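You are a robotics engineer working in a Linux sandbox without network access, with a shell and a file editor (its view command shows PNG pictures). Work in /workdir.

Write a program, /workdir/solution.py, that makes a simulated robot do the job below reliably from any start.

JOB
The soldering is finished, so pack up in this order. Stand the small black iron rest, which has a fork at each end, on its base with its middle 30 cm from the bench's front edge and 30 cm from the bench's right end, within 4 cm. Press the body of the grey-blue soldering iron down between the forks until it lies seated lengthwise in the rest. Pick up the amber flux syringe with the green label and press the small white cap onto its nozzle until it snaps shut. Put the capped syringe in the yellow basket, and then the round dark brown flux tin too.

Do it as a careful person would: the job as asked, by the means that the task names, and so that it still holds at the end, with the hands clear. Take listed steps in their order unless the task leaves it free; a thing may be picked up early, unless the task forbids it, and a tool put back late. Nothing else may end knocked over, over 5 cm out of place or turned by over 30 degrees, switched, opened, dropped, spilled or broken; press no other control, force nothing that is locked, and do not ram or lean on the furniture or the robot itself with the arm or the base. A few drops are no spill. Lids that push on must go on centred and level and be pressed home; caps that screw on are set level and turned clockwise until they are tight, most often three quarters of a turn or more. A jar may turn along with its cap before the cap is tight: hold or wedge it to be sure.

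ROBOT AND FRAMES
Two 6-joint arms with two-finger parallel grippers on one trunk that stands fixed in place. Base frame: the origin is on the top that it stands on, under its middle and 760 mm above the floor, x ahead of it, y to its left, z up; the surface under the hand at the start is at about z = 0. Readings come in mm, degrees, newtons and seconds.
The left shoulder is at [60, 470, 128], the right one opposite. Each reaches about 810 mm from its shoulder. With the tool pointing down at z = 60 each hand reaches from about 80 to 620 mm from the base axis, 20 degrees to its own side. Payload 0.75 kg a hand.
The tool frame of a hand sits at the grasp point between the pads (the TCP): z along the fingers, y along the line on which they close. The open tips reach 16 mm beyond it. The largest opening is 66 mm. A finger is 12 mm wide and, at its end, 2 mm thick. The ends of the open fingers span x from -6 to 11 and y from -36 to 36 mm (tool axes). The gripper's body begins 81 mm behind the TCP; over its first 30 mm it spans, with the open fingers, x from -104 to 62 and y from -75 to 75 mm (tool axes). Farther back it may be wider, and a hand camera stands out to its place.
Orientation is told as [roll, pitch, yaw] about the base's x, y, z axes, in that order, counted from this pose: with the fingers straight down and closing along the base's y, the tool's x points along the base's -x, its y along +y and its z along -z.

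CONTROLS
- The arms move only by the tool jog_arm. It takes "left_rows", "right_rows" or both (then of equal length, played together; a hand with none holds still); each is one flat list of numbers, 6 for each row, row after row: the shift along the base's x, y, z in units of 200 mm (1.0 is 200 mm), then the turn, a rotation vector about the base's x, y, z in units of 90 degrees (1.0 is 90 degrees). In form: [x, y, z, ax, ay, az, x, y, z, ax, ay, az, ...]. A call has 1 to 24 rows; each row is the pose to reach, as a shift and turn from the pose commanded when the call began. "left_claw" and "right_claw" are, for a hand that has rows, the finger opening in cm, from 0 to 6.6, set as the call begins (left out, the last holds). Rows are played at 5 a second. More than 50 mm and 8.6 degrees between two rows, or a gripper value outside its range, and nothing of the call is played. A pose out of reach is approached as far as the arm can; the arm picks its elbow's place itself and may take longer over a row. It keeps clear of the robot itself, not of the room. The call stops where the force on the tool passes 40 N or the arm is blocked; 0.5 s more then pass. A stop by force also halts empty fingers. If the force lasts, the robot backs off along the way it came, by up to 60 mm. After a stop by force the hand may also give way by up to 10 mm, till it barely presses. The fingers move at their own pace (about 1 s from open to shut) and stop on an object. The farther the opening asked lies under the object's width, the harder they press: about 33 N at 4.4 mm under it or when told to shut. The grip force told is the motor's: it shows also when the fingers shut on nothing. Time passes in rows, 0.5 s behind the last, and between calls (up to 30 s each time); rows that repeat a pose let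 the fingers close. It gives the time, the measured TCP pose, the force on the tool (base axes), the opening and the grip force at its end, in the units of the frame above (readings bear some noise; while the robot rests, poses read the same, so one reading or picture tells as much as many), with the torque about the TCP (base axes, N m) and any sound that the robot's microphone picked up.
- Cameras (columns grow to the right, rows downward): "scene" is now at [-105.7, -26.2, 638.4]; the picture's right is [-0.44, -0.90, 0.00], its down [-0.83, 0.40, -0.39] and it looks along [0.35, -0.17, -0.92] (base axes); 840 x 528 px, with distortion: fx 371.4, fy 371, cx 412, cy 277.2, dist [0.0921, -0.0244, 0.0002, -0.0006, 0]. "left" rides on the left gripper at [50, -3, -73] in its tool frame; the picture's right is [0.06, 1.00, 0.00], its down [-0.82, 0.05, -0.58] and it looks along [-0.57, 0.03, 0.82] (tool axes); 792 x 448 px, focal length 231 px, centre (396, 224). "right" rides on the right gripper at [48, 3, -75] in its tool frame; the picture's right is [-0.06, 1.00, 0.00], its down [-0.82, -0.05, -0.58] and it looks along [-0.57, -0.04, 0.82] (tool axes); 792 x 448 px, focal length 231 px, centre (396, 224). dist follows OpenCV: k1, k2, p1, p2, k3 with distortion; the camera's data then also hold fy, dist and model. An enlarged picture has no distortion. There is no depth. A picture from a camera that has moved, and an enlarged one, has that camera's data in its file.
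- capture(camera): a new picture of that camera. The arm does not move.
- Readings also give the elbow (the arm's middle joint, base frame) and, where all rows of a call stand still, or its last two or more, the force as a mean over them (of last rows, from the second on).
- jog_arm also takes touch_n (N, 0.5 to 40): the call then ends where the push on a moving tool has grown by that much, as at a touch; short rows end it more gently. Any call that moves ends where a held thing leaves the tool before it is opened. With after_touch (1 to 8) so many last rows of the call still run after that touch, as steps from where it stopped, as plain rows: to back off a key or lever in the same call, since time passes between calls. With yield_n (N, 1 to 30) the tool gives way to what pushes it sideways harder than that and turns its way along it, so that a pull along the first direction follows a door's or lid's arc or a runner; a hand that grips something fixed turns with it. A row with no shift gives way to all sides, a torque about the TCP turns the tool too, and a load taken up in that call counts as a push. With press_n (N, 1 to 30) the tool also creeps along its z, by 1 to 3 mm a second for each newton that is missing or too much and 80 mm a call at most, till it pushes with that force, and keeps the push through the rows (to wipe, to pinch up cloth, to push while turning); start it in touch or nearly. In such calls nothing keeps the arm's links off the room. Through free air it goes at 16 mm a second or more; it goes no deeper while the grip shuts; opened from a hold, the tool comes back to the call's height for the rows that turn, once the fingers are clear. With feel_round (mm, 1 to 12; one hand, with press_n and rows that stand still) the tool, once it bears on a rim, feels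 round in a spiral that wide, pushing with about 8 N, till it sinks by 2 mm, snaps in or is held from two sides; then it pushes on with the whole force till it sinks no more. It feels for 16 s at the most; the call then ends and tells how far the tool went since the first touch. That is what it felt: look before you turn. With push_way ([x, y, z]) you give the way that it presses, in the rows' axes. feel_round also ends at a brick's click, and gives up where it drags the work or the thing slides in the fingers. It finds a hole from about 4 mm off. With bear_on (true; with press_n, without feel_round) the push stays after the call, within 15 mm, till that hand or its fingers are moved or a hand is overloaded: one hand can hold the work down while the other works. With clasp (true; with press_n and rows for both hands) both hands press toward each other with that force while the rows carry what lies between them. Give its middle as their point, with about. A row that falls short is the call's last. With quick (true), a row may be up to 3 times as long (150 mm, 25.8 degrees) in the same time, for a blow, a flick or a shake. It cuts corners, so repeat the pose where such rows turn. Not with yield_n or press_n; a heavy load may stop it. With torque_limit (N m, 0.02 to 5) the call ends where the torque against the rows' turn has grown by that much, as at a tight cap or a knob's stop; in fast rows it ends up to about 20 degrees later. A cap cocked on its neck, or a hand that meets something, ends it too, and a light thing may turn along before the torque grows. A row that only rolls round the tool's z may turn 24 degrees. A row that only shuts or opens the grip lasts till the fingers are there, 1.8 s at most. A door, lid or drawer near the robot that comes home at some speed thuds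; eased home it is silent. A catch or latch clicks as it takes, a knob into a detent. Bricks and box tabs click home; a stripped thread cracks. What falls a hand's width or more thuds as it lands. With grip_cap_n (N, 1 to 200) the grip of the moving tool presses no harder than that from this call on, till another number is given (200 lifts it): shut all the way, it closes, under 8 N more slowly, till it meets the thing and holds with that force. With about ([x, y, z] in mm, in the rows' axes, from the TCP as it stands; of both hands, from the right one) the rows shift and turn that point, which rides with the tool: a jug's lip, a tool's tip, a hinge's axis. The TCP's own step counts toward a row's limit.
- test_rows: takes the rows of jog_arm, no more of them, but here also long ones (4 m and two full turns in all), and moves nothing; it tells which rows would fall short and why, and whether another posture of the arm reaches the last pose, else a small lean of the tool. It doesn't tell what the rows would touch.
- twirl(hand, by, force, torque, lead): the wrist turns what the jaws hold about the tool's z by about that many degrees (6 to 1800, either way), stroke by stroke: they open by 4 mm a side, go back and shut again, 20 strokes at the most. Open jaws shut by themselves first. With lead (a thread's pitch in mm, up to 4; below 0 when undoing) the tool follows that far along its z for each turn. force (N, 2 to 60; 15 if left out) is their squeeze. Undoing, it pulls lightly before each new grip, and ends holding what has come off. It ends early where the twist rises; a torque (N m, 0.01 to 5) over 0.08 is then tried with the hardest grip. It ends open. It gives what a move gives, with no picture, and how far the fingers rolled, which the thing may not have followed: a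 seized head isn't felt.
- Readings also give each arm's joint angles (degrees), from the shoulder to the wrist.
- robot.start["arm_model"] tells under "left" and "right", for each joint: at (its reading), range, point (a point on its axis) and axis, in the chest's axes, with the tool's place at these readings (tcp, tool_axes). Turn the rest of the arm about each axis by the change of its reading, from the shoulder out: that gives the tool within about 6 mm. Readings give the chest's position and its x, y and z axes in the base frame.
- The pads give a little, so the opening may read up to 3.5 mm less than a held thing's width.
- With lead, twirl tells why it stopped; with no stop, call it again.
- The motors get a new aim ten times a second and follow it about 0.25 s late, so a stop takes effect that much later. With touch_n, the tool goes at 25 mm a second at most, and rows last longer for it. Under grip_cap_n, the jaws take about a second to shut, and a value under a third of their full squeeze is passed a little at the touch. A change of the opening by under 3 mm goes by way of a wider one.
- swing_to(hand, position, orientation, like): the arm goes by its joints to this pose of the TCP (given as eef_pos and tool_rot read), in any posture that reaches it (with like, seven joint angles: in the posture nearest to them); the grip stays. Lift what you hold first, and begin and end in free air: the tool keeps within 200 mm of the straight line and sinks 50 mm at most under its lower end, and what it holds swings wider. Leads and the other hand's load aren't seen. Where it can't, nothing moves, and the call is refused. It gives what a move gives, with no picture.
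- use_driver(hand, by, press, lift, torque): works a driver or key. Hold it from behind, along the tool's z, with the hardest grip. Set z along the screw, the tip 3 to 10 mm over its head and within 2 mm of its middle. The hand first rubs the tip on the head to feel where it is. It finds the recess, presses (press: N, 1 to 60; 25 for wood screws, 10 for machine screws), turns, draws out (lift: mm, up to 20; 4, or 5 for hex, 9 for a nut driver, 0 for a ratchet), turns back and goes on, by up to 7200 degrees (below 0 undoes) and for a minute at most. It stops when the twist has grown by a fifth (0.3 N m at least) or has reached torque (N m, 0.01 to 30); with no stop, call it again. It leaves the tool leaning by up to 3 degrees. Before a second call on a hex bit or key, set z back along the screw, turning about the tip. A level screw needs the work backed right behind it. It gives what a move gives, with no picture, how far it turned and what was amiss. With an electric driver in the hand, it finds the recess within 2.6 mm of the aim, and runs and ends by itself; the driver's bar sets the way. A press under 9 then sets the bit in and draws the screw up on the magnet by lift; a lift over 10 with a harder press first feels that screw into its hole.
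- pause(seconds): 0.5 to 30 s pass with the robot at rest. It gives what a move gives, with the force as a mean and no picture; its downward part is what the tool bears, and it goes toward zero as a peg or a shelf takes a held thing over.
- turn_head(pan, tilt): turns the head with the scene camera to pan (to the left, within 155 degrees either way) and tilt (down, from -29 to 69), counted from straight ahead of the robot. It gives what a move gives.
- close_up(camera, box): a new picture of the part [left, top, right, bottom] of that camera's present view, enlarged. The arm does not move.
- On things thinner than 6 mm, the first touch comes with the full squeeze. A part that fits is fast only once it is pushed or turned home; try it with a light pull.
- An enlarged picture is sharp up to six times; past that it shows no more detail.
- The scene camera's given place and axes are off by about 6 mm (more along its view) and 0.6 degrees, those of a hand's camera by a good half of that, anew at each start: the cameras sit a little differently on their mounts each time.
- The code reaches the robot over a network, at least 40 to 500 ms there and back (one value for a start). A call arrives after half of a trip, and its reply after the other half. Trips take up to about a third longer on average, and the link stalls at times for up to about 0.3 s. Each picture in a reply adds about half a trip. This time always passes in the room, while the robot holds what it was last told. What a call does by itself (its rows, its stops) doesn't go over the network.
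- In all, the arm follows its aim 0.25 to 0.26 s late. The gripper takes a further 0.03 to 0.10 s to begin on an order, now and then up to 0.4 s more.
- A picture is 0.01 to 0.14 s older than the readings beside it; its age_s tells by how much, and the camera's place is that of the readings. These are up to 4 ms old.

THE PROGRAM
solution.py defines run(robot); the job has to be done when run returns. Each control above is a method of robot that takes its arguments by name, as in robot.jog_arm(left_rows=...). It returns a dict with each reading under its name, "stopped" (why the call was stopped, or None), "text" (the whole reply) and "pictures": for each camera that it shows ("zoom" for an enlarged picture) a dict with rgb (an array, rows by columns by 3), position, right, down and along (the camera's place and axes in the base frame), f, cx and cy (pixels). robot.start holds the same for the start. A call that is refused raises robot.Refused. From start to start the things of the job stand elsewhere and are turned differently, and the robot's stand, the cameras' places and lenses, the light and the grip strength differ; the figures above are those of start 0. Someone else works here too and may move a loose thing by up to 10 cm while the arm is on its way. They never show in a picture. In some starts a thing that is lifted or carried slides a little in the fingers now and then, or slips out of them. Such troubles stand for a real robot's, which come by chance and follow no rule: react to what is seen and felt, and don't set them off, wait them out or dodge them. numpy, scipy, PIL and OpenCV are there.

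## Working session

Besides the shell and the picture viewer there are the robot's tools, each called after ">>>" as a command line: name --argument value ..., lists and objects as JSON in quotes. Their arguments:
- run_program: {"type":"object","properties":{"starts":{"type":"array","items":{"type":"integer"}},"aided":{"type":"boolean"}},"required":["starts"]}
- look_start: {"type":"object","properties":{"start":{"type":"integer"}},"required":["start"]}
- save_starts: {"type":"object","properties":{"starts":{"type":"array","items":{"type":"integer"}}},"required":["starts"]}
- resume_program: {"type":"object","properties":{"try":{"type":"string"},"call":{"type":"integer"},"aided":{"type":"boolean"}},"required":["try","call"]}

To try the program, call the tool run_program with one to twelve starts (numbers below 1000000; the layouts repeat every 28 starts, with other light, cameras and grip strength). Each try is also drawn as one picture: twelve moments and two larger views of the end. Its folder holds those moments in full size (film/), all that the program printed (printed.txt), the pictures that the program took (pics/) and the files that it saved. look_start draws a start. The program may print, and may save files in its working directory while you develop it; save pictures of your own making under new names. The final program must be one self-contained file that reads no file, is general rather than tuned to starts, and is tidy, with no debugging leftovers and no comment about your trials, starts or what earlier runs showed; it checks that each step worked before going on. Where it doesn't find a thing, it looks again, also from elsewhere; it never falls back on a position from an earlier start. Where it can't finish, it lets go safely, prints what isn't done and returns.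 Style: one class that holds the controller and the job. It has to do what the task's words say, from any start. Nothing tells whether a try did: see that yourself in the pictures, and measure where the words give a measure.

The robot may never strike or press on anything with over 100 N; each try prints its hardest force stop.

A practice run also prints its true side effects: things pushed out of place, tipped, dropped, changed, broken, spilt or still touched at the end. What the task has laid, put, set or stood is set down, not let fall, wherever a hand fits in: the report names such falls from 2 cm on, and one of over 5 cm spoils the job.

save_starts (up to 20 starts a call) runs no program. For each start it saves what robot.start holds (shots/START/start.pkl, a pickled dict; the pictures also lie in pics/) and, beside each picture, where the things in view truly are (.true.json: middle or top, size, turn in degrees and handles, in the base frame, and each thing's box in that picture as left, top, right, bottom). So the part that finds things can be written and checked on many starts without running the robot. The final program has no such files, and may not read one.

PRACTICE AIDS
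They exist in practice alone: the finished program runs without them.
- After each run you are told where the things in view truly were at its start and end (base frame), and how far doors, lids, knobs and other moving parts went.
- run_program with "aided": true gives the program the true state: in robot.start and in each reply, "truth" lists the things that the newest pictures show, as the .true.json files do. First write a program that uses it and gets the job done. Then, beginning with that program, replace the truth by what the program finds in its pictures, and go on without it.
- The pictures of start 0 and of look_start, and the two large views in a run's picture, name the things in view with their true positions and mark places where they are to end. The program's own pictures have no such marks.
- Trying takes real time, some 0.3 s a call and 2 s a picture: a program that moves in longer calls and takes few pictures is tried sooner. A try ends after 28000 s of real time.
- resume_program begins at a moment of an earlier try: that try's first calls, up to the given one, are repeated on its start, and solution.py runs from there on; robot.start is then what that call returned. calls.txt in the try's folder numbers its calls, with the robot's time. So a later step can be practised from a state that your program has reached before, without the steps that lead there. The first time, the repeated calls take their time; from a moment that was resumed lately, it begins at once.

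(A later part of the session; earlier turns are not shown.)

>>> run_program --starts '[175,176,177,178,180,181,182,183,184,185,186,187]'

```text
start 175: the program ran to its end; ended at 567 s after 224 calls; force stops 0; side effects: none; picture: runs/043_start175/film.png
truly, at the start (base frame, mm): soldering iron rest middle [346.0, -171.0, 14.0], turned 83.0 degrees; cordless soldering iron middle [-9.0, -247.0, 9.0], turned -106.0 degrees; iron rest top [347.0, -165.0, 18.0], turned 83.0 degrees; flux syringe middle [121.0, -166.0, 9.0], turned -81.0 degrees; yellow basket middle [275.0, 120.0, 47.0], turned -90.0 degrees; burnt flux tin middle [52.0, -96.0, 5.0], turned 156.0 degrees; yellow tester screwdriver middle [408.0, 471.0, 9.0], turned 40.0 degrees; power bank button middle [364.0, -395.0, 19.0], slid to -0.0 (shut 0.0, open 2.0); green precision screwdriver middle [475.0, 421.0, 10.0], turned -6.0 degrees; yellow precision screwdriver middle [471.0, 465.0, 10.0], turned -156.0 degrees; black SIM tray middle [461.0, 480.0, 3.0], turned 118.0 degrees; wireless power bank middle [445.0, -370.0, 9.0], turned -90.0 degrees; thin grey flex strip middle [470.0, 400.0, 3.0], turned -16.0 degrees; blue rear housing middle [426.0, 590.0, 10.0], turned 48.0 degrees; silver SIM tray middle [512.0, 437.0, 3.0], turned -134.0 degrees; blue repair mat middle [499.0, 473.0, 5.0], turned -90.0 degrees
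truly, at the end (base frame, mm): soldering iron rest middle [235.0, -219.0, 14.0], turned 83.0 degrees; repair bench top [294.0, 117.0, 0.0], turned -90.0 degrees; cordless soldering iron middle [237.0, -208.0, 27.0], turned 83.0 degrees; iron rest top [236.0, -213.0, 18.0], turned 83.0 degrees; flux syringe middle [270.0, 143.0, 36.0], turned -166.0 degrees; yellow basket middle [275.0, 120.0, 47.0], turned -90.0 degrees; burnt flux tin middle [285.0, 181.0, 30.0], turned 41.0 degrees; soldering iron power button middle [228.0, -275.0, 36.0], slid to -0.0 (shut 0.0, open 2.0); red opened phone middle [260.0, 300.0, 4.0], turned 0.0 degrees; charging board middle [280.0, -370.0, 3.0], turned -90.0 degrees; long tweezers middle [294.0, 196.0, 98.0], turned -92.0 degrees; yellow tester screwdriver middle [408.0, 471.0, 9.0], turned 40.0 degrees; syringe cap middle [232.0, 130.0, 65.0], turned 107.0 degrees; dark rubber block middle [276.0, 116.0, 101.0], turned -87.0 degrees; blue pry tool middle [255.0, 144.0, 9.0], turned -90.0 degrees; charger power button middle [427.0, -282.0, 25.0], slid to -0.0 (shut 0.0, open 2.0)
truly, parts that move: power bank button slides from 0 (shut) to 2 (open) mm: -0 at the start, -0 to -0 on the way, -0 at the end; charger power button slides from 0 (shut) to 2 (open) mm: -0 at the start, -0 to -0 on the way, -0 at the end; soldering iron power button slides from 0 (shut) to 2 (open) mm: -0 at the start, -0 to -0 on the way, -0 at the end; charger lid turns from 0 (shut) to 105 (open) degrees: -0 at the start, -0 to -0 on the way, -0 at the end; hot plate dial turns from -50 (shut) to 50 (open) degrees: -50 at the start, -50 to -50 on the way, -50 at the end; left phone screw turns from 0 (shut) to 1080 (open) degrees: 1080 at the start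, 1080 to 1080 on the way, 1080 at the end

start 176: the program ran to its end; ended at 579 s after 248 calls; force stops 0; side effects: none; picture: runs/043_start176/film.png
truly, at the start (base frame, mm): soldering iron rest middle [296.0, -154.0, 14.0], turned 5.0 degrees; repair bench top [294.0, 67.0, 0.0], turned -90.0 degrees; cordless soldering iron middle [81.0, -313.0, 9.0], turned -18.0 degrees; iron rest top [302.0, -153.0, 18.0], turned 5.0 degrees; flux syringe middle [121.0, -216.0, 9.0], turned -81.0 degrees; yellow basket middle [275.0, 70.0, 47.0], turned -90.0 degrees; burnt flux tin middle [130.0, -64.0, 5.0], turned 16.0 degrees; power bank button middle [364.0, -445.0, 19.0], slid to -0.0 (shut 0.0, open 2.0); wireless power bank middle [445.0, -420.0, 9.0], turned -90.0 degrees; charging board middle [280.0, -420.0, 3.0], turned -90.0 degrees; charger power button middle [427.0, -332.0, 25.0], slid to -0.0 (shut 0.0, open 2.0); yellow tester screwdriver middle [408.0, 421.0, 9.0], turned 40.0 degrees; blue rear housing middle [426.0, 540.0, 10.0], turned 48.0 degrees; charger lid middle [486.0, -299.0, 33.0], turned to -0.0 degrees (shut 0.0, open 105.0); battery charger plug middle [640.0, -380.0, 110.0], turned -90.0 degrees; black SIM tray middle [461.0, 430.0, 3.0], turned 118.0 degrees
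truly, at the end (base frame, mm): soldering iron rest middle [235.0, -273.0, 14.0], turned 21.0 degrees; repair bench top [294.0, 67.0, 0.0], turned -90.0 degrees; cordless soldering iron middle [242.0, -270.0, 27.0], turned 21.0 degrees; iron rest top [241.0, -271.0, 18.0], turned 21.0 degrees; flux syringe middle [270.0, 95.0, 37.0], turned -167.0 degrees; yellow basket middle [275.0, 70.0, 47.0], turned -90.0 degrees; burnt flux tin middle [278.0, 134.0, 8.0], turned -151.0 degrees; soldering iron power button middle [179.0, -295.0, 36.0], slid to -0.0 (shut 0.0, open 2.0); charging board middle [280.0, -420.0, 3.0], turned -90.0 degrees; red opened phone middle [260.0, 250.0, 4.0], turned 0.0 degrees; power bank button middle [364.0, -445.0, 19.0], slid to -0.0 (shut 0.0, open 2.0); yellow tester screwdriver middle [408.0, 421.0, 9.0], turned 40.0 degrees; long tweezers middle [294.0, 146.0, 98.0], turned -92.0 degrees; charger power button middle [427.0, -332.0, 25.0], slid to -0.0 (shut 0.0, open 2.0); wireless power bank middle [445.0, -420.0, 9.0], turned -90.0 degrees; green precision screwdriver middle [475.0, 371.0, 10.0], turned -6.0 degrees
truly, parts that move: power bank button slides from 0 (shut) to 2 (open) mm: -0 at the start, -0 to -0 on the way, -0 at the end; charger power button slides from 0 (shut) to 2 (open) mm: -0 at the start, -0 to -0 on the way, -0 at the end; charger lid turns from 0 (shut) to 105 (open) degrees: -0 at the start, -0 to -0 on the way, -0 at the end; left phone screw turns from 0 (shut) to 1080 (open) degrees: 1080 at the start, 1080 to 1080 on the way, 1080 at the end; soldering iron power button slides from 0 (shut) to 2 (open) mm: -0 at the start, -0 to -0 on the way, -0 at the end; hot plate dial turns from -50 (shut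) to 50 (open) degrees: -50 at the start, -50 to -50 on the way, -50 at the end; hot plate power button slides from 0 (shut) to 2 (open) mm: -0 at the start, -0 to -0 on the way, -0 at the end

start 177: the program ran to its end; ended at 1820 s after 863 calls; force stops 0; side effects: none; picture: runs/043_start177/film.png
truly, at the start (base frame, mm): soldering iron rest middle [291.0, -154.0, 14.0], turned -70.0 degrees; cordless soldering iron middle [50.0, -263.0, 9.0], turned 108.0 degrees; iron rest top [293.0, -160.0, 18.0], turned -70.0 degrees; flux syringe middle [121.0, -166.0, 9.0], turned -81.0 degrees; yellow basket middle [275.0, 120.0, 47.0], turned -90.0 degrees; burnt flux tin middle [93.0, 63.0, 5.0], turned 83.0 degrees; yellow tester screwdriver middle [408.0, 471.0, 9.0], turned 40.0 degrees; power bank button middle [364.0, -395.0, 19.0], slid to -0.0 (shut 0.0, open 2.0); green precision screwdriver middle [475.0, 421.0, 10.0], turned -6.0 degrees; yellow precision screwdriver middle [471.0, 465.0, 10.0], turned -156.0 degrees; black SIM tray middle [461.0, 480.0, 3.0], turned 118.0 degrees; thin grey flex strip middle [470.0, 400.0, 3.0], turned -16.0 degrees; blue rear housing middle [426.0, 590.0, 10.0], turned 48.0 degrees; silver SIM tray middle [512.0, 437.0, 3.0], turned -134.0 degrees; volume key middle [517.0, 508.0, 3.0], turned 86.0 degrees; blue repair mat middle [499.0, 473.0, 5.0], turned -90.0 degrees
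truly, at the end (base frame, mm): soldering iron rest middle [237.0, -221.0, 14.0], turned -71.0 degrees; repair bench top [294.0, 117.0, 0.0], turned -90.0 degrees; cordless soldering iron middle [238.0, -229.0, 27.0], turned -71.0 degrees; iron rest top [239.0, -227.0, 18.0], turned -71.0 degrees; flux syringe middle [270.0, 150.0, 20.0], turned -118.0 degrees; yellow basket middle [275.0, 120.0, 47.0], turned -90.0 degrees; burnt flux tin middle [173.0, 330.0, 5.0], turned 142.0 degrees; charging board middle [280.0, -370.0, 3.0], turned -90.0 degrees; red opened phone middle [260.0, 300.0, 4.0], turned 0.0 degrees; long tweezers middle [294.0, 196.0, 98.0], turned -92.0 degrees; soldering iron power button middle [216.0, -165.0, 36.0], slid to -0.0 (shut 0.0, open 2.0); yellow tester screwdriver middle [408.0, 471.0, 9.0], turned 40.0 degrees; dark rubber block middle [276.0, 115.0, 101.0], turned -87.0 degrees; charger power button middle [427.0, -282.0, 25.0], slid to -0.0 (shut 0.0, open 2.0); wireless power bank middle [445.0, -370.0, 9.0], turned -90.0 degrees; swab carton middle [282.0, 110.0, 49.0], turned -92.0 degrees
truly, parts that move: power bank button slides from 0 (shut) to 2 (open) mm: -0 at the start, -0 to -0 on the way, -0 at the end; charger power button slides from 0 (shut) to 2 (open) mm: -0 at the start, -0 to -0 on the way, -0 at the end; soldering iron power button slides from 0 (shut) to 2 (open) mm: -0 at the start, -0 to -0 on the way, -0 at the end; hot plate dial turns from -50 (shut) to 50 (open) degrees: -50 at the start, -50 to -50 on the way, -50 at the end; charger lid turns from 0 (shut) to 105 (open) degrees: -0 at the start, -0 to -0 on the way, -0 at the end; hot plate power button slides from 0 (shut) to 2 (open) mm: -0 at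 the start, -0 to -0 on the way, -0 at the end; left phone screw turns from 0 (shut) to 1080 (open) degrees: 1080 at the start, 1079.5 to 1080 on the way, 1079.5 at the end; right phone screw turns from 0 (shut) to 1080 (open) degrees: 1080 at the start, 1080 to 1080 on the way, 1080 at the end
Looking again, because the left arm was stopped in row 2 (right hand): the held thing left the tool; the commanded pose is now the measured one
Looking again, because the tin cannot be found
Looking again, because the tin cannot be found
Looking again, because the tin cannot be found
Looking again, because the tin cannot be found
Looking again, because the tin cannot be found
Looking again, because the tin cannot be found
Looking again, because the tin cannot be found
Looking again, because the tin cannot be found
Looking again, because the tin cannot be found
Looking again, because the tin cannot be found
Looking again, because the tin cannot be found
Looking again, because the tin cannot be found
Looking again, because the tin cannot be found
Looking again, because the tin cannot be found
Looking again, because the tin cannot be found
Not done: stowing the tin

start 178: the program ran to its end; ended at 706 s after 283 calls; force stops 0; side effects: none; picture: runs/043_start178/film.png
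truly, at the start (base frame, mm): soldering iron rest middle [350.0, -171.0, 14.0], turned 70.0 degrees; cordless soldering iron middle [-7.0, -208.0, 9.0], turned 103.0 degrees; iron rest top [352.0, -165.0, 18.0], turned 70.0 degrees; flux syringe middle [121.0, -166.0, 9.0], turned -81.0 degrees; yellow basket middle [275.0, 120.0, 47.0], turned -90.0 degrees; burnt flux tin middle [125.0, 84.0, 5.0], turned 52.0 degrees; yellow tester screwdriver middle [408.0, 471.0, 9.0], turned 40.0 degrees; power bank button middle [364.0, -395.0, 19.0], slid to -0.0 (shut 0.0, open 2.0); green precision screwdriver middle [475.0, 421.0, 10.0], turned -6.0 degrees; charging board middle [280.0, -370.0, 3.0], turned -90.0 degrees; yellow precision screwdriver middle [471.0, 465.0, 10.0], turned -156.0 degrees; black SIM tray middle [461.0, 480.0, 3.0], turned 118.0 degrees; thin grey flex strip middle [470.0, 400.0, 3.0], turned -16.0 degrees; blue rear housing middle [426.0, 590.0, 10.0], turned 48.0 degrees; silver SIM tray middle [512.0, 437.0, 3.0], turned -134.0 degrees; blue repair mat middle [499.0, 473.0, 5.0], turned -90.0 degrees
truly, at the end (base frame, mm): soldering iron rest middle [236.0, -221.0, 14.0], turned 69.0 degrees; repair bench top [294.0, 117.0, 0.0], turned -90.0 degrees; cordless soldering iron middle [236.0, -215.0, 27.0], turned 70.0 degrees; iron rest top [238.0, -215.0, 18.0], turned 69.0 degrees; flux syringe middle [269.0, 153.0, 37.0], turned 167.0 degrees; yellow basket middle [274.0, 120.0, 47.0], turned -90.0 degrees; burnt flux tin middle [285.0, 182.0, 30.0], turned -180.0 degrees; soldering iron power button middle [213.0, -279.0, 36.0], slid to -0.0 (shut 0.0, open 2.0); red opened phone middle [260.0, 300.0, 4.0], turned 0.0 degrees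; charging board middle [280.0, -370.0, 3.0], turned -90.0 degrees; long tweezers middle [293.0, 196.0, 98.0], turned -92.0 degrees; power bank button middle [364.0, -395.0, 19.0], slid to -0.0 (shut 0.0, open 2.0); syringe cap middle [231.0, 162.0, 67.0], turned -103.0 degrees; yellow tester screwdriver middle [408.0, 471.0, 9.0], turned 40.0 degrees; dark rubber block middle [276.0, 116.0, 101.0], turned -87.0 degrees; blue pry tool middle [254.0, 143.0, 9.0], turned -89.0 degrees
truly, parts that move: power bank button slides from 0 (shut) to 2 (open) mm: -0 at the start, -0 to -0 on the way, -0 at the end; soldering iron power button slides from 0 (shut) to 2 (open) mm: -0 at the start, -0 to -0 on the way, -0 at the end; charger power button slides from 0 (shut) to 2 (open) mm: -0 at the start, -0 to -0 on the way, -0 at the end; charger lid turns from 0 (shut) to 105 (open) degrees: -0 at the start, -0 to -0 on the way, -0 at the end; hot plate dial turns from -50 (shut) to 50 (open) degrees: -50 at the start, -50 to -50 on the way, -50 at the end; hot plate power button slides from 0 (shut) to 2 (open) mm: -0 at the start, -0 to -0 on the way, -0 at the end; left phone screw turns from 0 (shut) to 1080 (open) degrees: 1080 at the start, 1080 to 1080 on the way, 1080 at the end; right phone screw turns from 0 (shut) to 1080 (open) degrees: 1080 at the start, 1080 to 1080 on the way, 1080 at the end
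Looking again, because the tin is not where it was

start 180: the program ran to its end; ended at 639 s after 298 calls; force stops 0; side effects: none; picture: runs/043_start180/film.png
truly, at the start (base frame, mm): soldering iron rest middle [356.0, -120.0, 14.0], turned 156.0 degrees; repair bench top [294.0, 117.0, 0.0], turned -90.0 degrees; cordless soldering iron middle [30.0, -203.0, 9.0], turned 109.0 degrees; iron rest top [351.0, -118.0, 18.0], turned 156.0 degrees; flux syringe middle [121.0, -166.0, 9.0], turned -81.0 degrees; yellow basket middle [275.0, 120.0, 47.0], turned -90.0 degrees; burnt flux tin middle [227.0, -50.0, 5.0], turned -172.0 degrees; yellow tester screwdriver middle [408.0, 471.0, 9.0], turned 40.0 degrees; power bank button middle [364.0, -395.0, 19.0], slid to -0.0 (shut 0.0, open 2.0); green precision screwdriver middle [475.0, 421.0, 10.0], turned -6.0 degrees; yellow precision screwdriver middle [471.0, 465.0, 10.0], turned -156.0 degrees; black SIM tray middle [461.0, 480.0, 3.0], turned 118.0 degrees; charging board middle [280.0, -370.0, 3.0], turned -90.0 degrees; thin grey flex strip middle [470.0, 400.0, 3.0], turned -16.0 degrees; blue rear housing middle [426.0, 590.0, 10.0], turned 48.0 degrees; silver SIM tray middle [512.0, 437.0, 3.0], turned -134.0 degrees
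truly, at the end (base frame, mm): soldering iron rest middle [237.0, -223.0, 14.0], turned 127.0 degrees; repair bench top [294.0, 117.0, 0.0], turned -90.0 degrees; cordless soldering iron middle [231.0, -216.0, 27.0], turned 126.0 degrees; iron rest top [234.0, -218.0, 18.0], turned 127.0 degrees; flux syringe middle [270.0, 147.0, 37.0], turned -169.0 degrees; yellow basket middle [275.0, 120.0, 47.0], turned -90.0 degrees; burnt flux tin middle [279.0, 189.0, 30.0], turned 7.0 degrees; soldering iron power button middle [271.0, -270.0, 36.0], slid to -0.0 (shut 0.0, open 2.0); charging board middle [280.0, -370.0, 3.0], turned -90.0 degrees; red opened phone middle [260.0, 300.0, 4.0], turned 0.0 degrees; long tweezers middle [294.0, 196.0, 98.0], turned -92.0 degrees; power bank button middle [364.0, -395.0, 19.0], slid to -0.0 (shut 0.0, open 2.0); syringe cap middle [232.0, 139.0, 67.0], turned 10.0 degrees; yellow tester screwdriver middle [408.0, 471.0, 9.0], turned 40.0 degrees; dark rubber block middle [276.0, 116.0, 101.0], turned -87.0 degrees; charger power button middle [427.0, -282.0, 25.0], slid to -0.0 (shut 0.0, open 2.0)
truly, parts that move: power bank button slides from 0 (shut) to 2 (open) mm: -0 at the start, -0 to -0 on the way, -0 at the end; charger power button slides from 0 (shut) to 2 (open) mm: -0 at the start, -0 to -0 on the way, -0 at the end; soldering iron power button slides from 0 (shut) to 2 (open) mm: -0 at the start, -0 to -0 on the way, -0 at the end; hot plate dial turns from -50 (shut) to 50 (open) degrees: -50 at the start, -50 to -50 on the way, -50 at the end; hot plate power button slides from 0 (shut) to 2 (open) mm: -0 at the start, -0 to -0 on the way, -0 at the end; charger lid turns from 0 (shut) to 105 (open) degrees: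 -0 at the start, -0 to -0 on the way, -0 at the end; left phone screw turns from 0 (shut) to 1080 (open) degrees: 1080 at the start, 1080 to 1080 on the way, 1080 at the end
Looking again, because the iron has not gone between the forks

start 181: the program ran to its end; ended at 551 s after 232 calls; force stops 0; side effects: none; picture: runs/043_start181/film.png
truly, at the start (base frame, mm): soldering iron rest middle [346.0, -102.0, 14.0], turned 15.0 degrees; repair bench top [294.0, 117.0, 0.0], turned -90.0 degrees; cordless soldering iron middle [21.0, -273.0, 9.0], turned -47.0 degrees; iron rest top [352.0, -100.0, 18.0], turned 15.0 degrees; flux syringe middle [121.0, -166.0, 9.0], turned -81.0 degrees; yellow basket middle [275.0, 120.0, 47.0], turned -90.0 degrees; burnt flux tin middle [56.0, 81.0, 5.0], turned -177.0 degrees; yellow tester screwdriver middle [408.0, 471.0, 9.0], turned 40.0 degrees; power bank button middle [364.0, -395.0, 19.0], slid to -0.0 (shut 0.0, open 2.0); green precision screwdriver middle [475.0, 421.0, 10.0], turned -6.0 degrees; yellow precision screwdriver middle [471.0, 465.0, 10.0], turned -156.0 degrees; charging board middle [280.0, -370.0, 3.0], turned -90.0 degrees; black SIM tray middle [461.0, 480.0, 3.0], turned 118.0 degrees; thin grey flex strip middle [470.0, 400.0, 3.0], turned -16.0 degrees; blue rear housing middle [426.0, 590.0, 10.0], turned 48.0 degrees; silver SIM tray middle [512.0, 437.0, 3.0], turned -134.0 degrees
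truly, at the end (base frame, mm): soldering iron rest middle [232.0, -218.0, 14.0], turned 30.0 degrees; repair bench top [294.0, 117.0, 0.0], turned -90.0 degrees; cordless soldering iron middle [241.0, -213.0, 27.0], turned 30.0 degrees; iron rest top [237.0, -215.0, 18.0], turned 30.0 degrees; flux syringe middle [270.0, 142.0, 36.0], turned -166.0 degrees; yellow basket middle [275.0, 120.0, 47.0], turned -90.0 degrees; burnt flux tin middle [281.0, 193.0, 29.0], turned 177.0 degrees; charging board middle [280.0, -370.0, 3.0], turned -90.0 degrees; red opened phone middle [260.0, 300.0, 4.0], turned 0.0 degrees; soldering iron power button middle [182.0, -247.0, 36.0], slid to -0.0 (shut 0.0, open 2.0); long tweezers middle [294.0, 196.0, 98.0], turned -92.0 degrees; syringe cap middle [232.0, 131.0, 66.0], turned -76.0 degrees; yellow tester screwdriver middle [408.0, 471.0, 9.0], turned 40.0 degrees; dark rubber block middle [276.0, 116.0, 101.0], turned -87.0 degrees; blue pry tool middle [254.0, 144.0, 9.0], turned -89.0 degrees; charger power button middle [427.0, -282.0, 25.0], slid to -0.0 (shut 0.0, open 2.0)
truly, parts that move: power bank button slides from 0 (shut) to 2 (open) mm: -0 at the start, -0 to -0 on the way, -0 at the end; charger power button slides from 0 (shut) to 2 (open) mm: -0 at the start, -0 to -0 on the way, -0 at the end; soldering iron power button slides from 0 (shut) to 2 (open) mm: -0 at the start, -0 to -0 on the way, -0 at the end; hot plate dial turns from -50 (shut) to 50 (open) degrees: -50 at the start, -50 to -50 on the way, -50 at the end; hot plate power button slides from 0 (shut) to 2 (open) mm: -0 at the start, -0 to -0 on the way, -0 at the end; charger lid turns from 0 (shut) to 105 (open) degrees: -0 at the start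, -0 to -0 on the way, -0 at the end; left phone screw turns from 0 (shut) to 1080 (open) degrees: 1080 at the start, 1080 to 1080 on the way, 1080 at the end; right phone screw turns from 0 (shut) to 1080 (open) degrees: 1080 at the start, 1080 to 1080 on the way, 1080 at the end

start 182: the program ran to its end; ended at 564 s after 259 calls; force stops 0; side effects: none; picture: runs/043_start182/film.png
truly, at the start (base frame, mm): soldering iron rest middle [343.0, -214.0, 14.0], turned -179.0 degrees; cordless soldering iron middle [80.0, -343.0, 9.0], turned -172.0 degrees; iron rest top [337.0, -214.0, 18.0], turned -179.0 degrees; flux syringe middle [121.0, -216.0, 9.0], turned -81.0 degrees; yellow basket middle [274.0, 70.0, 47.0], turned -90.0 degrees; burnt flux tin middle [100.0, 39.0, 5.0], turned -4.0 degrees; power bank button middle [364.0, -445.0, 19.0], slid to -0.0 (shut 0.0, open 2.0); yellow tester screwdriver middle [408.0, 421.0, 9.0], turned 40.0 degrees; blue rear housing middle [426.0, 540.0, 10.0], turned 48.0 degrees; charging board middle [280.0, -420.0, 3.0], turned -90.0 degrees; black SIM tray middle [461.0, 430.0, 3.0], turned 118.0 degrees; yellow precision screwdriver middle [471.0, 415.0, 10.0], turned -156.0 degrees; green precision screwdriver middle [475.0, 371.0, 10.0], turned -6.0 degrees; black and silver mid-frame middle [499.0, 519.0, 5.0], turned -26.0 degrees; charger power button middle [427.0, -332.0, 25.0], slid to -0.0 (shut 0.0, open 2.0); blue repair mat middle [499.0, 424.0, 5.0], turned -90.0 degrees
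truly, at the end (base frame, mm): soldering iron rest middle [238.0, -271.0, 14.0], turned -164.0 degrees; repair bench top [294.0, 68.0, 0.0], turned -90.0 degrees; cordless soldering iron middle [228.0, -273.0, 27.0], turned -164.0 degrees; iron rest top [232.0, -273.0, 18.0], turned -164.0 degrees; flux syringe middle [270.0, 102.0, 37.0], turned 169.0 degrees; yellow basket middle [274.0, 70.0, 47.0], turned -90.0 degrees; burnt flux tin middle [279.0, 132.0, 8.0], turned 99.0 degrees; soldering iron power button middle [293.0, -255.0, 36.0], slid to -0.0 (shut 0.0, open 2.0); charging board middle [280.0, -420.0, 3.0], turned -90.0 degrees; red opened phone middle [260.0, 250.0, 4.0], turned 0.0 degrees; power bank button middle [364.0, -445.0, 19.0], slid to -0.0 (shut 0.0, open 2.0); yellow tester screwdriver middle [408.0, 421.0, 9.0], turned 40.0 degrees; long tweezers middle [294.0, 146.0, 98.0], turned -92.0 degrees; charger power button middle [427.0, -332.0, 25.0], slid to -0.0 (shut 0.0, open 2.0); syringe cap middle [231.0, 110.0, 67.0], turned -93.0 degrees; wireless power bank middle [445.0, -420.0, 9.0], turned -90.0 degrees
truly, parts that move: power bank button slides from 0 (shut) to 2 (open) mm: -0 at the start, -0 to -0 on the way, -0 at the end; charger power button slides from 0 (shut) to 2 (open) mm: -0 at the start, -0 to -0 on the way, -0 at the end; soldering iron power button slides from 0 (shut) to 2 (open) mm: -0 at the start, -0 to -0 on the way, -0 at the end; hot plate dial turns from -50 (shut) to 50 (open) degrees: -50 at the start, -50 to -50 on the way, -50 at the end; charger lid turns from 0 (shut) to 105 (open) degrees: -0 at the start, -0 to -0 on the way, -0 at the end; hot plate power button slides from 0 (shut) to 2 (open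) mm: -0 at the start, -0 to -0 on the way, -0 at the end; left phone screw turns from 0 (shut) to 1080 (open) degrees: 1080 at the start, 1080 to 1080 on the way, 1080 at the end

start 183: the program ran to its end; ended at 666 s after 298 calls; force stops 0; side effects: none; picture: runs/043_start183/film.png
truly, at the start (base frame, mm): soldering iron rest middle [361.0, -247.0, 14.0], turned -77.0 degrees; cordless soldering iron middle [33.0, -293.0, 9.0], turned -86.0 degrees; iron rest top [362.0, -253.0, 18.0], turned -77.0 degrees; flux syringe middle [121.0, -216.0, 9.0], turned -81.0 degrees; yellow basket middle [275.0, 70.0, 47.0], turned -90.0 degrees; burnt flux tin middle [115.0, -45.0, 5.0], turned 68.0 degrees; power bank button middle [364.0, -445.0, 19.0], slid to -0.0 (shut 0.0, open 2.0); wireless power bank middle [445.0, -420.0, 9.0], turned -90.0 degrees; yellow tester screwdriver middle [408.0, 421.0, 9.0], turned 40.0 degrees; charger power button middle [427.0, -332.0, 25.0], slid to -0.0 (shut 0.0, open 2.0); blue rear housing middle [426.0, 540.0, 10.0], turned 48.0 degrees; black SIM tray middle [461.0, 430.0, 3.0], turned 118.0 degrees; yellow precision screwdriver middle [471.0, 415.0, 10.0], turned -156.0 degrees; green precision screwdriver middle [475.0, 371.0, 10.0], turned -6.0 degrees; battery charger plug middle [640.0, -380.0, 110.0], turned -90.0 degrees; black and silver mid-frame middle [500.0, 519.0, 5.0], turned -26.0 degrees
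truly, at the end (base frame, mm): soldering iron rest middle [238.0, -271.0, 14.0], turned -72.0 degrees; repair bench top [294.0, 67.0, 0.0], turned -90.0 degrees; cordless soldering iron middle [239.0, -281.0, 27.0], turned -72.0 degrees; iron rest top [239.0, -277.0, 18.0], turned -72.0 degrees; flux syringe middle [269.0, 110.0, 36.0], turned 167.0 degrees; yellow basket middle [274.0, 70.0, 47.0], turned -90.0 degrees; burnt flux tin middle [280.0, 144.0, 29.0], turned 6.0 degrees; charging board middle [280.0, -420.0, 3.0], turned -90.0 degrees; soldering iron power button middle [219.0, -216.0, 36.0], slid to -0.0 (shut 0.0, open 2.0); red opened phone middle [260.0, 250.0, 4.0], turned 0.0 degrees; power bank button middle [364.0, -445.0, 19.0], slid to -0.0 (shut 0.0, open 2.0); yellow tester screwdriver middle [408.0, 421.0, 9.0], turned 40.0 degrees; long tweezers middle [293.0, 146.0, 98.0], turned -92.0 degrees; charger power button middle [427.0, -332.0, 25.0], slid to -0.0 (shut 0.0, open 2.0); syringe cap middle [232.0, 122.0, 66.0], turned -14.0 degrees; wireless power bank middle [445.0, -420.0, 9.0], turned -90.0 degrees
truly, parts that move: power bank button slides from 0 (shut) to 2 (open) mm: -0 at the start, -0 to -0 on the way, -0 at the end; charger power button slides from 0 (shut) to 2 (open) mm: -0 at the start, -0 to -0 on the way, -0 at the end; charger lid turns from 0 (shut) to 105 (open) degrees: -0 at the start, -0 to -0 on the way, -0 at the end; soldering iron power button slides from 0 (shut) to 2 (open) mm: -0 at the start, -0 to -0 on the way, -0 at the end; hot plate dial turns from -50 (shut) to 50 (open) degrees: -50 at the start, -50 to -50 on the way, -50 at the end; hot plate power button slides from 0 (shut) to 2 (open)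 mm: -0 at the start, -0 to -0 on the way, -0 at the end; left phone screw turns from 0 (shut) to 1080 (open) degrees: 1080 at the start, 1080 to 1080 on the way, 1080 at the end
Looking again, because the rest is not where it was
Looking again, because the iron has pivoted in the fingers

start 184: the program ran to its end; ended at 495 s after 229 calls; force stops 0; side effects: none; picture: runs/043_start184/film.png
truly, at the start (base frame, mm): soldering iron rest middle [379.0, -169.0, 14.0], turned -104.0 degrees; repair bench top [294.0, 67.0, 0.0], turned -90.0 degrees; cordless soldering iron middle [31.0, -301.0, 9.0], turned -76.0 degrees; iron rest top [378.0, -175.0, 18.0], turned -104.0 degrees; flux syringe middle [121.0, -216.0, 9.0], turned -81.0 degrees; yellow basket middle [275.0, 70.0, 47.0], turned -90.0 degrees; burnt flux tin middle [115.0, -62.0, 5.0], turned -54.0 degrees; power bank button middle [364.0, -445.0, 19.0], slid to -0.0 (shut 0.0, open 2.0); yellow tester screwdriver middle [408.0, 421.0, 9.0], turned 40.0 degrees; wireless power bank middle [445.0, -420.0, 9.0], turned -90.0 degrees; blue rear housing middle [426.0, 540.0, 10.0], turned 48.0 degrees; charger power button middle [427.0, -332.0, 25.0], slid to -0.0 (shut 0.0, open 2.0); black SIM tray middle [461.0, 430.0, 3.0], turned 118.0 degrees; yellow precision screwdriver middle [471.0, 415.0, 10.0], turned -156.0 degrees; green precision screwdriver middle [475.0, 371.0, 10.0], turned -6.0 degrees; black and silver mid-frame middle [500.0, 519.0, 5.0], turned -26.0 degrees
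truly, at the end (base frame, mm): soldering iron rest middle [238.0, -272.0, 14.0], turned -104.0 degrees; repair bench top [294.0, 67.0, 0.0], turned -90.0 degrees; cordless soldering iron middle [236.0, -285.0, 27.0], turned -103.0 degrees; iron rest top [236.0, -278.0, 18.0], turned -104.0 degrees; flux syringe middle [270.0, 97.0, 37.0], turned -175.0 degrees; yellow basket middle [275.0, 70.0, 47.0], turned -90.0 degrees; burnt flux tin middle [280.0, 135.0, 30.0], turned -2.0 degrees; charging board middle [280.0, -420.0, 3.0], turned -90.0 degrees; soldering iron power button middle [251.0, -219.0, 36.0], slid to -0.0 (shut 0.0, open 2.0); red opened phone middle [260.0, 250.0, 4.0], turned 0.0 degrees; power bank button middle [364.0, -445.0, 19.0], slid to -0.0 (shut 0.0, open 2.0); yellow tester screwdriver middle [408.0, 421.0, 9.0], turned 40.0 degrees; long tweezers middle [294.0, 146.0, 98.0], turned -92.0 degrees; charger power button middle [427.0, -332.0, 25.0], slid to -0.0 (shut 0.0, open 2.0); green precision screwdriver middle [475.0, 371.0, 10.0], turned -6.0 degrees; syringe cap middle [231.0, 94.0, 68.0], turned -84.0 degrees
truly, parts that move: power bank button slides from 0 (shut) to 2 (open) mm: -0 at the start, -0 to -0 on the way, -0 at the end; charger power button slides from 0 (shut) to 2 (open) mm: -0 at the start, -0 to -0 on the way, -0 at the end; charger lid turns from 0 (shut) to 105 (open) degrees: -0 at the start, -0 to -0 on the way, -0 at the end; soldering iron power button slides from 0 (shut) to 2 (open) mm: -0 at the start, -0 to -0 on the way, -0 at the end; hot plate dial turns from -50 (shut) to 50 (open) degrees: -50 at the start, -50 to -50 on the way, -50 at the end; hot plate power button slides from 0 (shut) to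 2 (open) mm: -0 at the start, -0 to -0 on the way, -0 at the end

start 185: the program ran to its end; ended at 600 s after 262 calls; force stops 0; side effects: none; picture: runs/043_start185/film.png
truly, at the start (base frame, mm): soldering iron rest middle [262.0, -200.0, 14.0], turned 33.0 degrees; cordless soldering iron middle [-82.0, -306.0, 9.0], turned 77.0 degrees; iron rest top [267.0, -197.0, 18.0], turned 33.0 degrees; flux syringe middle [21.0, -266.0, 9.0], turned -81.0 degrees; yellow basket middle [175.0, 20.0, 47.0], turned -90.0 degrees; burnt flux tin middle [-90.0, -126.0, 5.0], turned -91.0 degrees; blue rear housing middle [326.0, 490.0, 10.0], turned 48.0 degrees; charger power button middle [327.0, -382.0, 25.0], slid to -0.0 (shut 0.0, open 2.0); charger lid middle [386.0, -349.0, 33.0], turned to -0.0 degrees (shut 0.0, open 105.0); black and silver mid-frame middle [400.0, 469.0, 5.0], turned -26.0 degrees; yellow tester screwdriver middle [308.0, 371.0, 9.0], turned 40.0 degrees; battery charger middle [375.0, -350.0, 14.0], turned -90.0 degrees; yellow precision screwdriver middle [371.0, 365.0, 10.0], turned -156.0 degrees; black SIM tray middle [361.0, 380.0, 3.0], turned 118.0 degrees; olive circuit board middle [354.0, 575.0, 4.0], turned 18.0 degrees; screen hot plate plug middle [540.0, -260.0, 110.0], turned -90.0 degrees
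truly, at the end (base frame, mm): soldering iron rest middle [138.0, -321.0, 14.0], turned -42.0 degrees; repair bench top [194.0, 17.0, 0.0], turned -90.0 degrees; cordless soldering iron middle [146.0, -327.0, 27.0], turned -42.0 degrees; iron rest top [143.0, -325.0, 18.0], turned -42.0 degrees; flux syringe middle [170.0, 44.0, 37.0], turned -166.0 degrees; yellow basket middle [175.0, 20.0, 47.0], turned -90.0 degrees; burnt flux tin middle [178.0, 84.0, 8.0], turned -46.0 degrees; yellow tester screwdriver middle [308.0, 371.0, 9.0], turned 40.0 degrees; charger power button middle [327.0, -382.0, 25.0], slid to -0.0 (shut 0.0, open 2.0); soldering iron power button middle [96.0, -281.0, 36.0], slid to -0.0 (shut 0.0, open 2.0); green precision screwdriver middle [375.0, 321.0, 10.0], turned -6.0 degrees; power bank button middle [264.0, -495.0, 19.0], slid to -0.0 (shut 0.0, open 2.0); charger lid middle [386.0, -349.0, 33.0], turned to -0.0 degrees (shut 0.0, open 105.0); charging board middle [180.0, -470.0, 3.0], turned -90.0 degrees; black SIM tray middle [361.0, 380.0, 3.0], turned 118.0 degrees; battery charger middle [375.0, -350.0, 14.0], turned -90.0 degrees
truly, parts that move: charger power button slides from 0 (shut) to 2 (open) mm: -0 at the start, -0 to -0 on the way, -0 at the end; charger lid turns from 0 (shut) to 105 (open) degrees: -0 at the start, -0 to -0 on the way, -0 at the end; hot plate dial turns from -50 (shut) to 50 (open) degrees: -50 at the start, -50 to -50 on the way, -50 at the end; soldering iron power button slides from 0 (shut) to 2 (open) mm: -0 at the start, -0 to -0 on the way, -0 at the end; power bank button slides from 0 (shut) to 2 (open) mm: -0 at the start, -0 to -0 on the way, -0 at the end; hot plate power button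 slides from 0 (shut) to 2 (open) mm: -0 at the start, -0 to -0 on the way, -0 at the end

start 186: the program ran to its end; ended at 589 s after 272 calls; force stops 0; side effects: none; picture: runs/043_start186/film.png
truly, at the start (base frame, mm): soldering iron rest middle [352.0, -129.0, 14.0], turned 148.0 degrees; repair bench top [294.0, 117.0, 0.0], turned -90.0 degrees; cordless soldering iron middle [22.0, -292.0, 9.0], turned -167.0 degrees; iron rest top [347.0, -126.0, 18.0], turned 148.0 degrees; flux syringe middle [121.0, -166.0, 9.0], turned -81.0 degrees; yellow basket middle [275.0, 120.0, 47.0], turned -90.0 degrees; burnt flux tin middle [116.0, 50.0, 5.0], turned -77.0 degrees; yellow tester screwdriver middle [408.0, 471.0, 9.0], turned 40.0 degrees; green precision screwdriver middle [475.0, 421.0, 10.0], turned -6.0 degrees; black SIM tray middle [461.0, 480.0, 3.0], turned 118.0 degrees; blue rear housing middle [426.0, 590.0, 10.0], turned 48.0 degrees; long tweezers middle [294.0, 196.0, 98.0], turned -92.0 degrees; power bank button middle [364.0, -395.0, 19.0], slid to -0.0 (shut 0.0, open 2.0); red opened phone middle [260.0, 300.0, 4.0], turned 0.0 degrees; yellow precision screwdriver middle [471.0, 465.0, 10.0], turned -156.0 degrees; charging board middle [280.0, -370.0, 3.0], turned -90.0 degrees
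truly, at the end (base frame, mm): soldering iron rest middle [235.0, -221.0, 14.0], turned 133.0 degrees; repair bench top [294.0, 117.0, 0.0], turned -90.0 degrees; cordless soldering iron middle [227.0, -213.0, 27.0], turned 133.0 degrees; iron rest top [231.0, -217.0, 18.0], turned 133.0 degrees; flux syringe middle [275.0, 151.0, 17.0], turned 144.0 degrees; yellow basket middle [275.0, 120.0, 47.0], turned -90.0 degrees; burnt flux tin middle [277.0, 196.0, 30.0], turned -162.0 degrees; soldering iron power button middle [273.0, -263.0, 36.0], slid to -0.0 (shut 0.0, open 2.0); red opened phone middle [260.0, 300.0, 4.0], turned 0.0 degrees; charging board middle [280.0, -370.0, 3.0], turned -90.0 degrees; long tweezers middle [294.0, 196.0, 98.0], turned -92.0 degrees; yellow tester screwdriver middle [408.0, 471.0, 9.0], turned 40.0 degrees; dark rubber block middle [277.0, 115.0, 101.0], turned -87.0 degrees; blue pry tool middle [251.0, 145.0, 9.0], turned -90.0 degrees; charger power button middle [427.0, -282.0, 25.0], slid to -0.0 (shut 0.0, open 2.0); wireless power bank middle [445.0, -370.0, 9.0], turned -90.0 degrees
truly, parts that move: power bank button slides from 0 (shut) to 2 (open) mm: -0 at the start, -0 to -0 on the way, -0 at the end; charger power button slides from 0 (shut) to 2 (open) mm: -0 at the start, -0 to -0 on the way, -0 at the end; right phone screw turns from 0 (shut) to 1080 (open) degrees: 1080 at the start, 1080 to 1080 on the way, 1080 at the end; soldering iron power button slides from 0 (shut) to 2 (open) mm: -0 at the start, -0 to -0 on the way, -0 at the end; hot plate dial turns from -50 (shut) to 50 (open) degrees: -50 at the start, -50 to -50 on the way, -50 at the end; hot plate power button slides from 0 (shut) to 2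 (open) mm: -0 at the start, -0 to -0 on the way, -0 at the end; charger lid turns from 0 (shut) to 105 (open) degrees: -0 at the start, -0 to -0 on the way, -0 at the end

start 187: the program ran to its end; ended at 526 s after 230 calls; force stops 0; side effects: none; picture: runs/043_start187/film.png
truly, at the start (base frame, mm): soldering iron rest middle [302.0, -125.0, 14.0], turned 67.0 degrees; repair bench top [294.0, 118.0, 0.0], turned -90.0 degrees; cordless soldering iron middle [110.0, -303.0, 9.0], turned -90.0 degrees; iron rest top [304.0, -119.0, 18.0], turned 67.0 degrees; flux syringe middle [121.0, -166.0, 9.0], turned -81.0 degrees; yellow basket middle [274.0, 120.0, 47.0], turned -90.0 degrees; burnt flux tin middle [2.0, -105.0, 5.0], turned 147.0 degrees; power bank button middle [364.0, -395.0, 19.0], slid to -0.0 (shut 0.0, open 2.0); charging board middle [280.0, -370.0, 3.0], turned -90.0 degrees; yellow tester screwdriver middle [408.0, 471.0, 9.0], turned 40.0 degrees; charger power button middle [427.0, -282.0, 25.0], slid to -0.0 (shut 0.0, open 2.0); green precision screwdriver middle [475.0, 421.0, 10.0], turned -6.0 degrees; wireless power bank middle [445.0, -370.0, 9.0], turned -90.0 degrees; blue rear housing middle [426.0, 590.0, 10.0], turned 48.0 degrees; black SIM tray middle [461.0, 480.0, 3.0], turned 118.0 degrees; soldering iron power button middle [110.0, -235.0, 18.0], slid to -0.0 (shut 0.0, open 2.0)
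truly, at the end (base frame, mm): soldering iron rest middle [236.0, -220.0, 14.0], turned 68.0 degrees; repair bench top [294.0, 118.0, 0.0], turned -90.0 degrees; cordless soldering iron middle [241.0, -213.0, 27.0], turned 67.0 degrees; iron rest top [239.0, -215.0, 18.0], turned 68.0 degrees; flux syringe middle [270.0, 143.0, 36.0], turned -166.0 degrees; yellow basket middle [275.0, 120.0, 47.0], turned -90.0 degrees; burnt flux tin middle [281.0, 189.0, 30.0], turned -170.0 degrees; soldering iron power button middle [215.0, -275.0, 36.0], slid to -0.0 (shut 0.0, open 2.0); charging board middle [280.0, -370.0, 3.0], turned -90.0 degrees; red opened phone middle [260.0, 300.0, 4.0], turned 0.0 degrees; long tweezers middle [294.0, 196.0, 98.0], turned -92.0 degrees; power bank button middle [364.0, -395.0, 19.0], slid to -0.0 (shut 0.0, open 2.0); yellow tester screwdriver middle [408.0, 471.0, 9.0], turned 40.0 degrees; syringe cap middle [232.0, 130.0, 65.0], turned 108.0 degrees; dark rubber block middle [276.0, 116.0, 101.0], turned -87.0 degrees; blue pry tool middle [255.0, 144.0, 9.0], turned -90.0 degrees
truly, parts that move: power bank button slides from 0 (shut) to 2 (open) mm: -0 at the start, -0 to -0 on the way, -0 at the end; charger power button slides from 0 (shut) to 2 (open) mm: -0 at the start, -0 to -0 on the way, -0 at the end; soldering iron power button slides from 0 (shut) to 2 (open) mm: -0 at the start, -0 to -0 on the way, -0 at the end; left phone screw turns from 0 (shut) to 1080 (open) degrees: 1080 at the start, 1080 to 1080 on the way, 1080 at the end; hot plate dial turns from -50 (shut) to 50 (open) degrees: -50 at the start, -50 to -50 on the way, -50 at the end; charger lid turns from 0 (shut) to 105 (open) degrees: -0 at the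 start, -0 to -0 on the way, -0 at the end; hot plate power button slides from 0 (shut) to 2 (open) mm: -0 at the start, -0 to -0 on the way, -0 at the end
```

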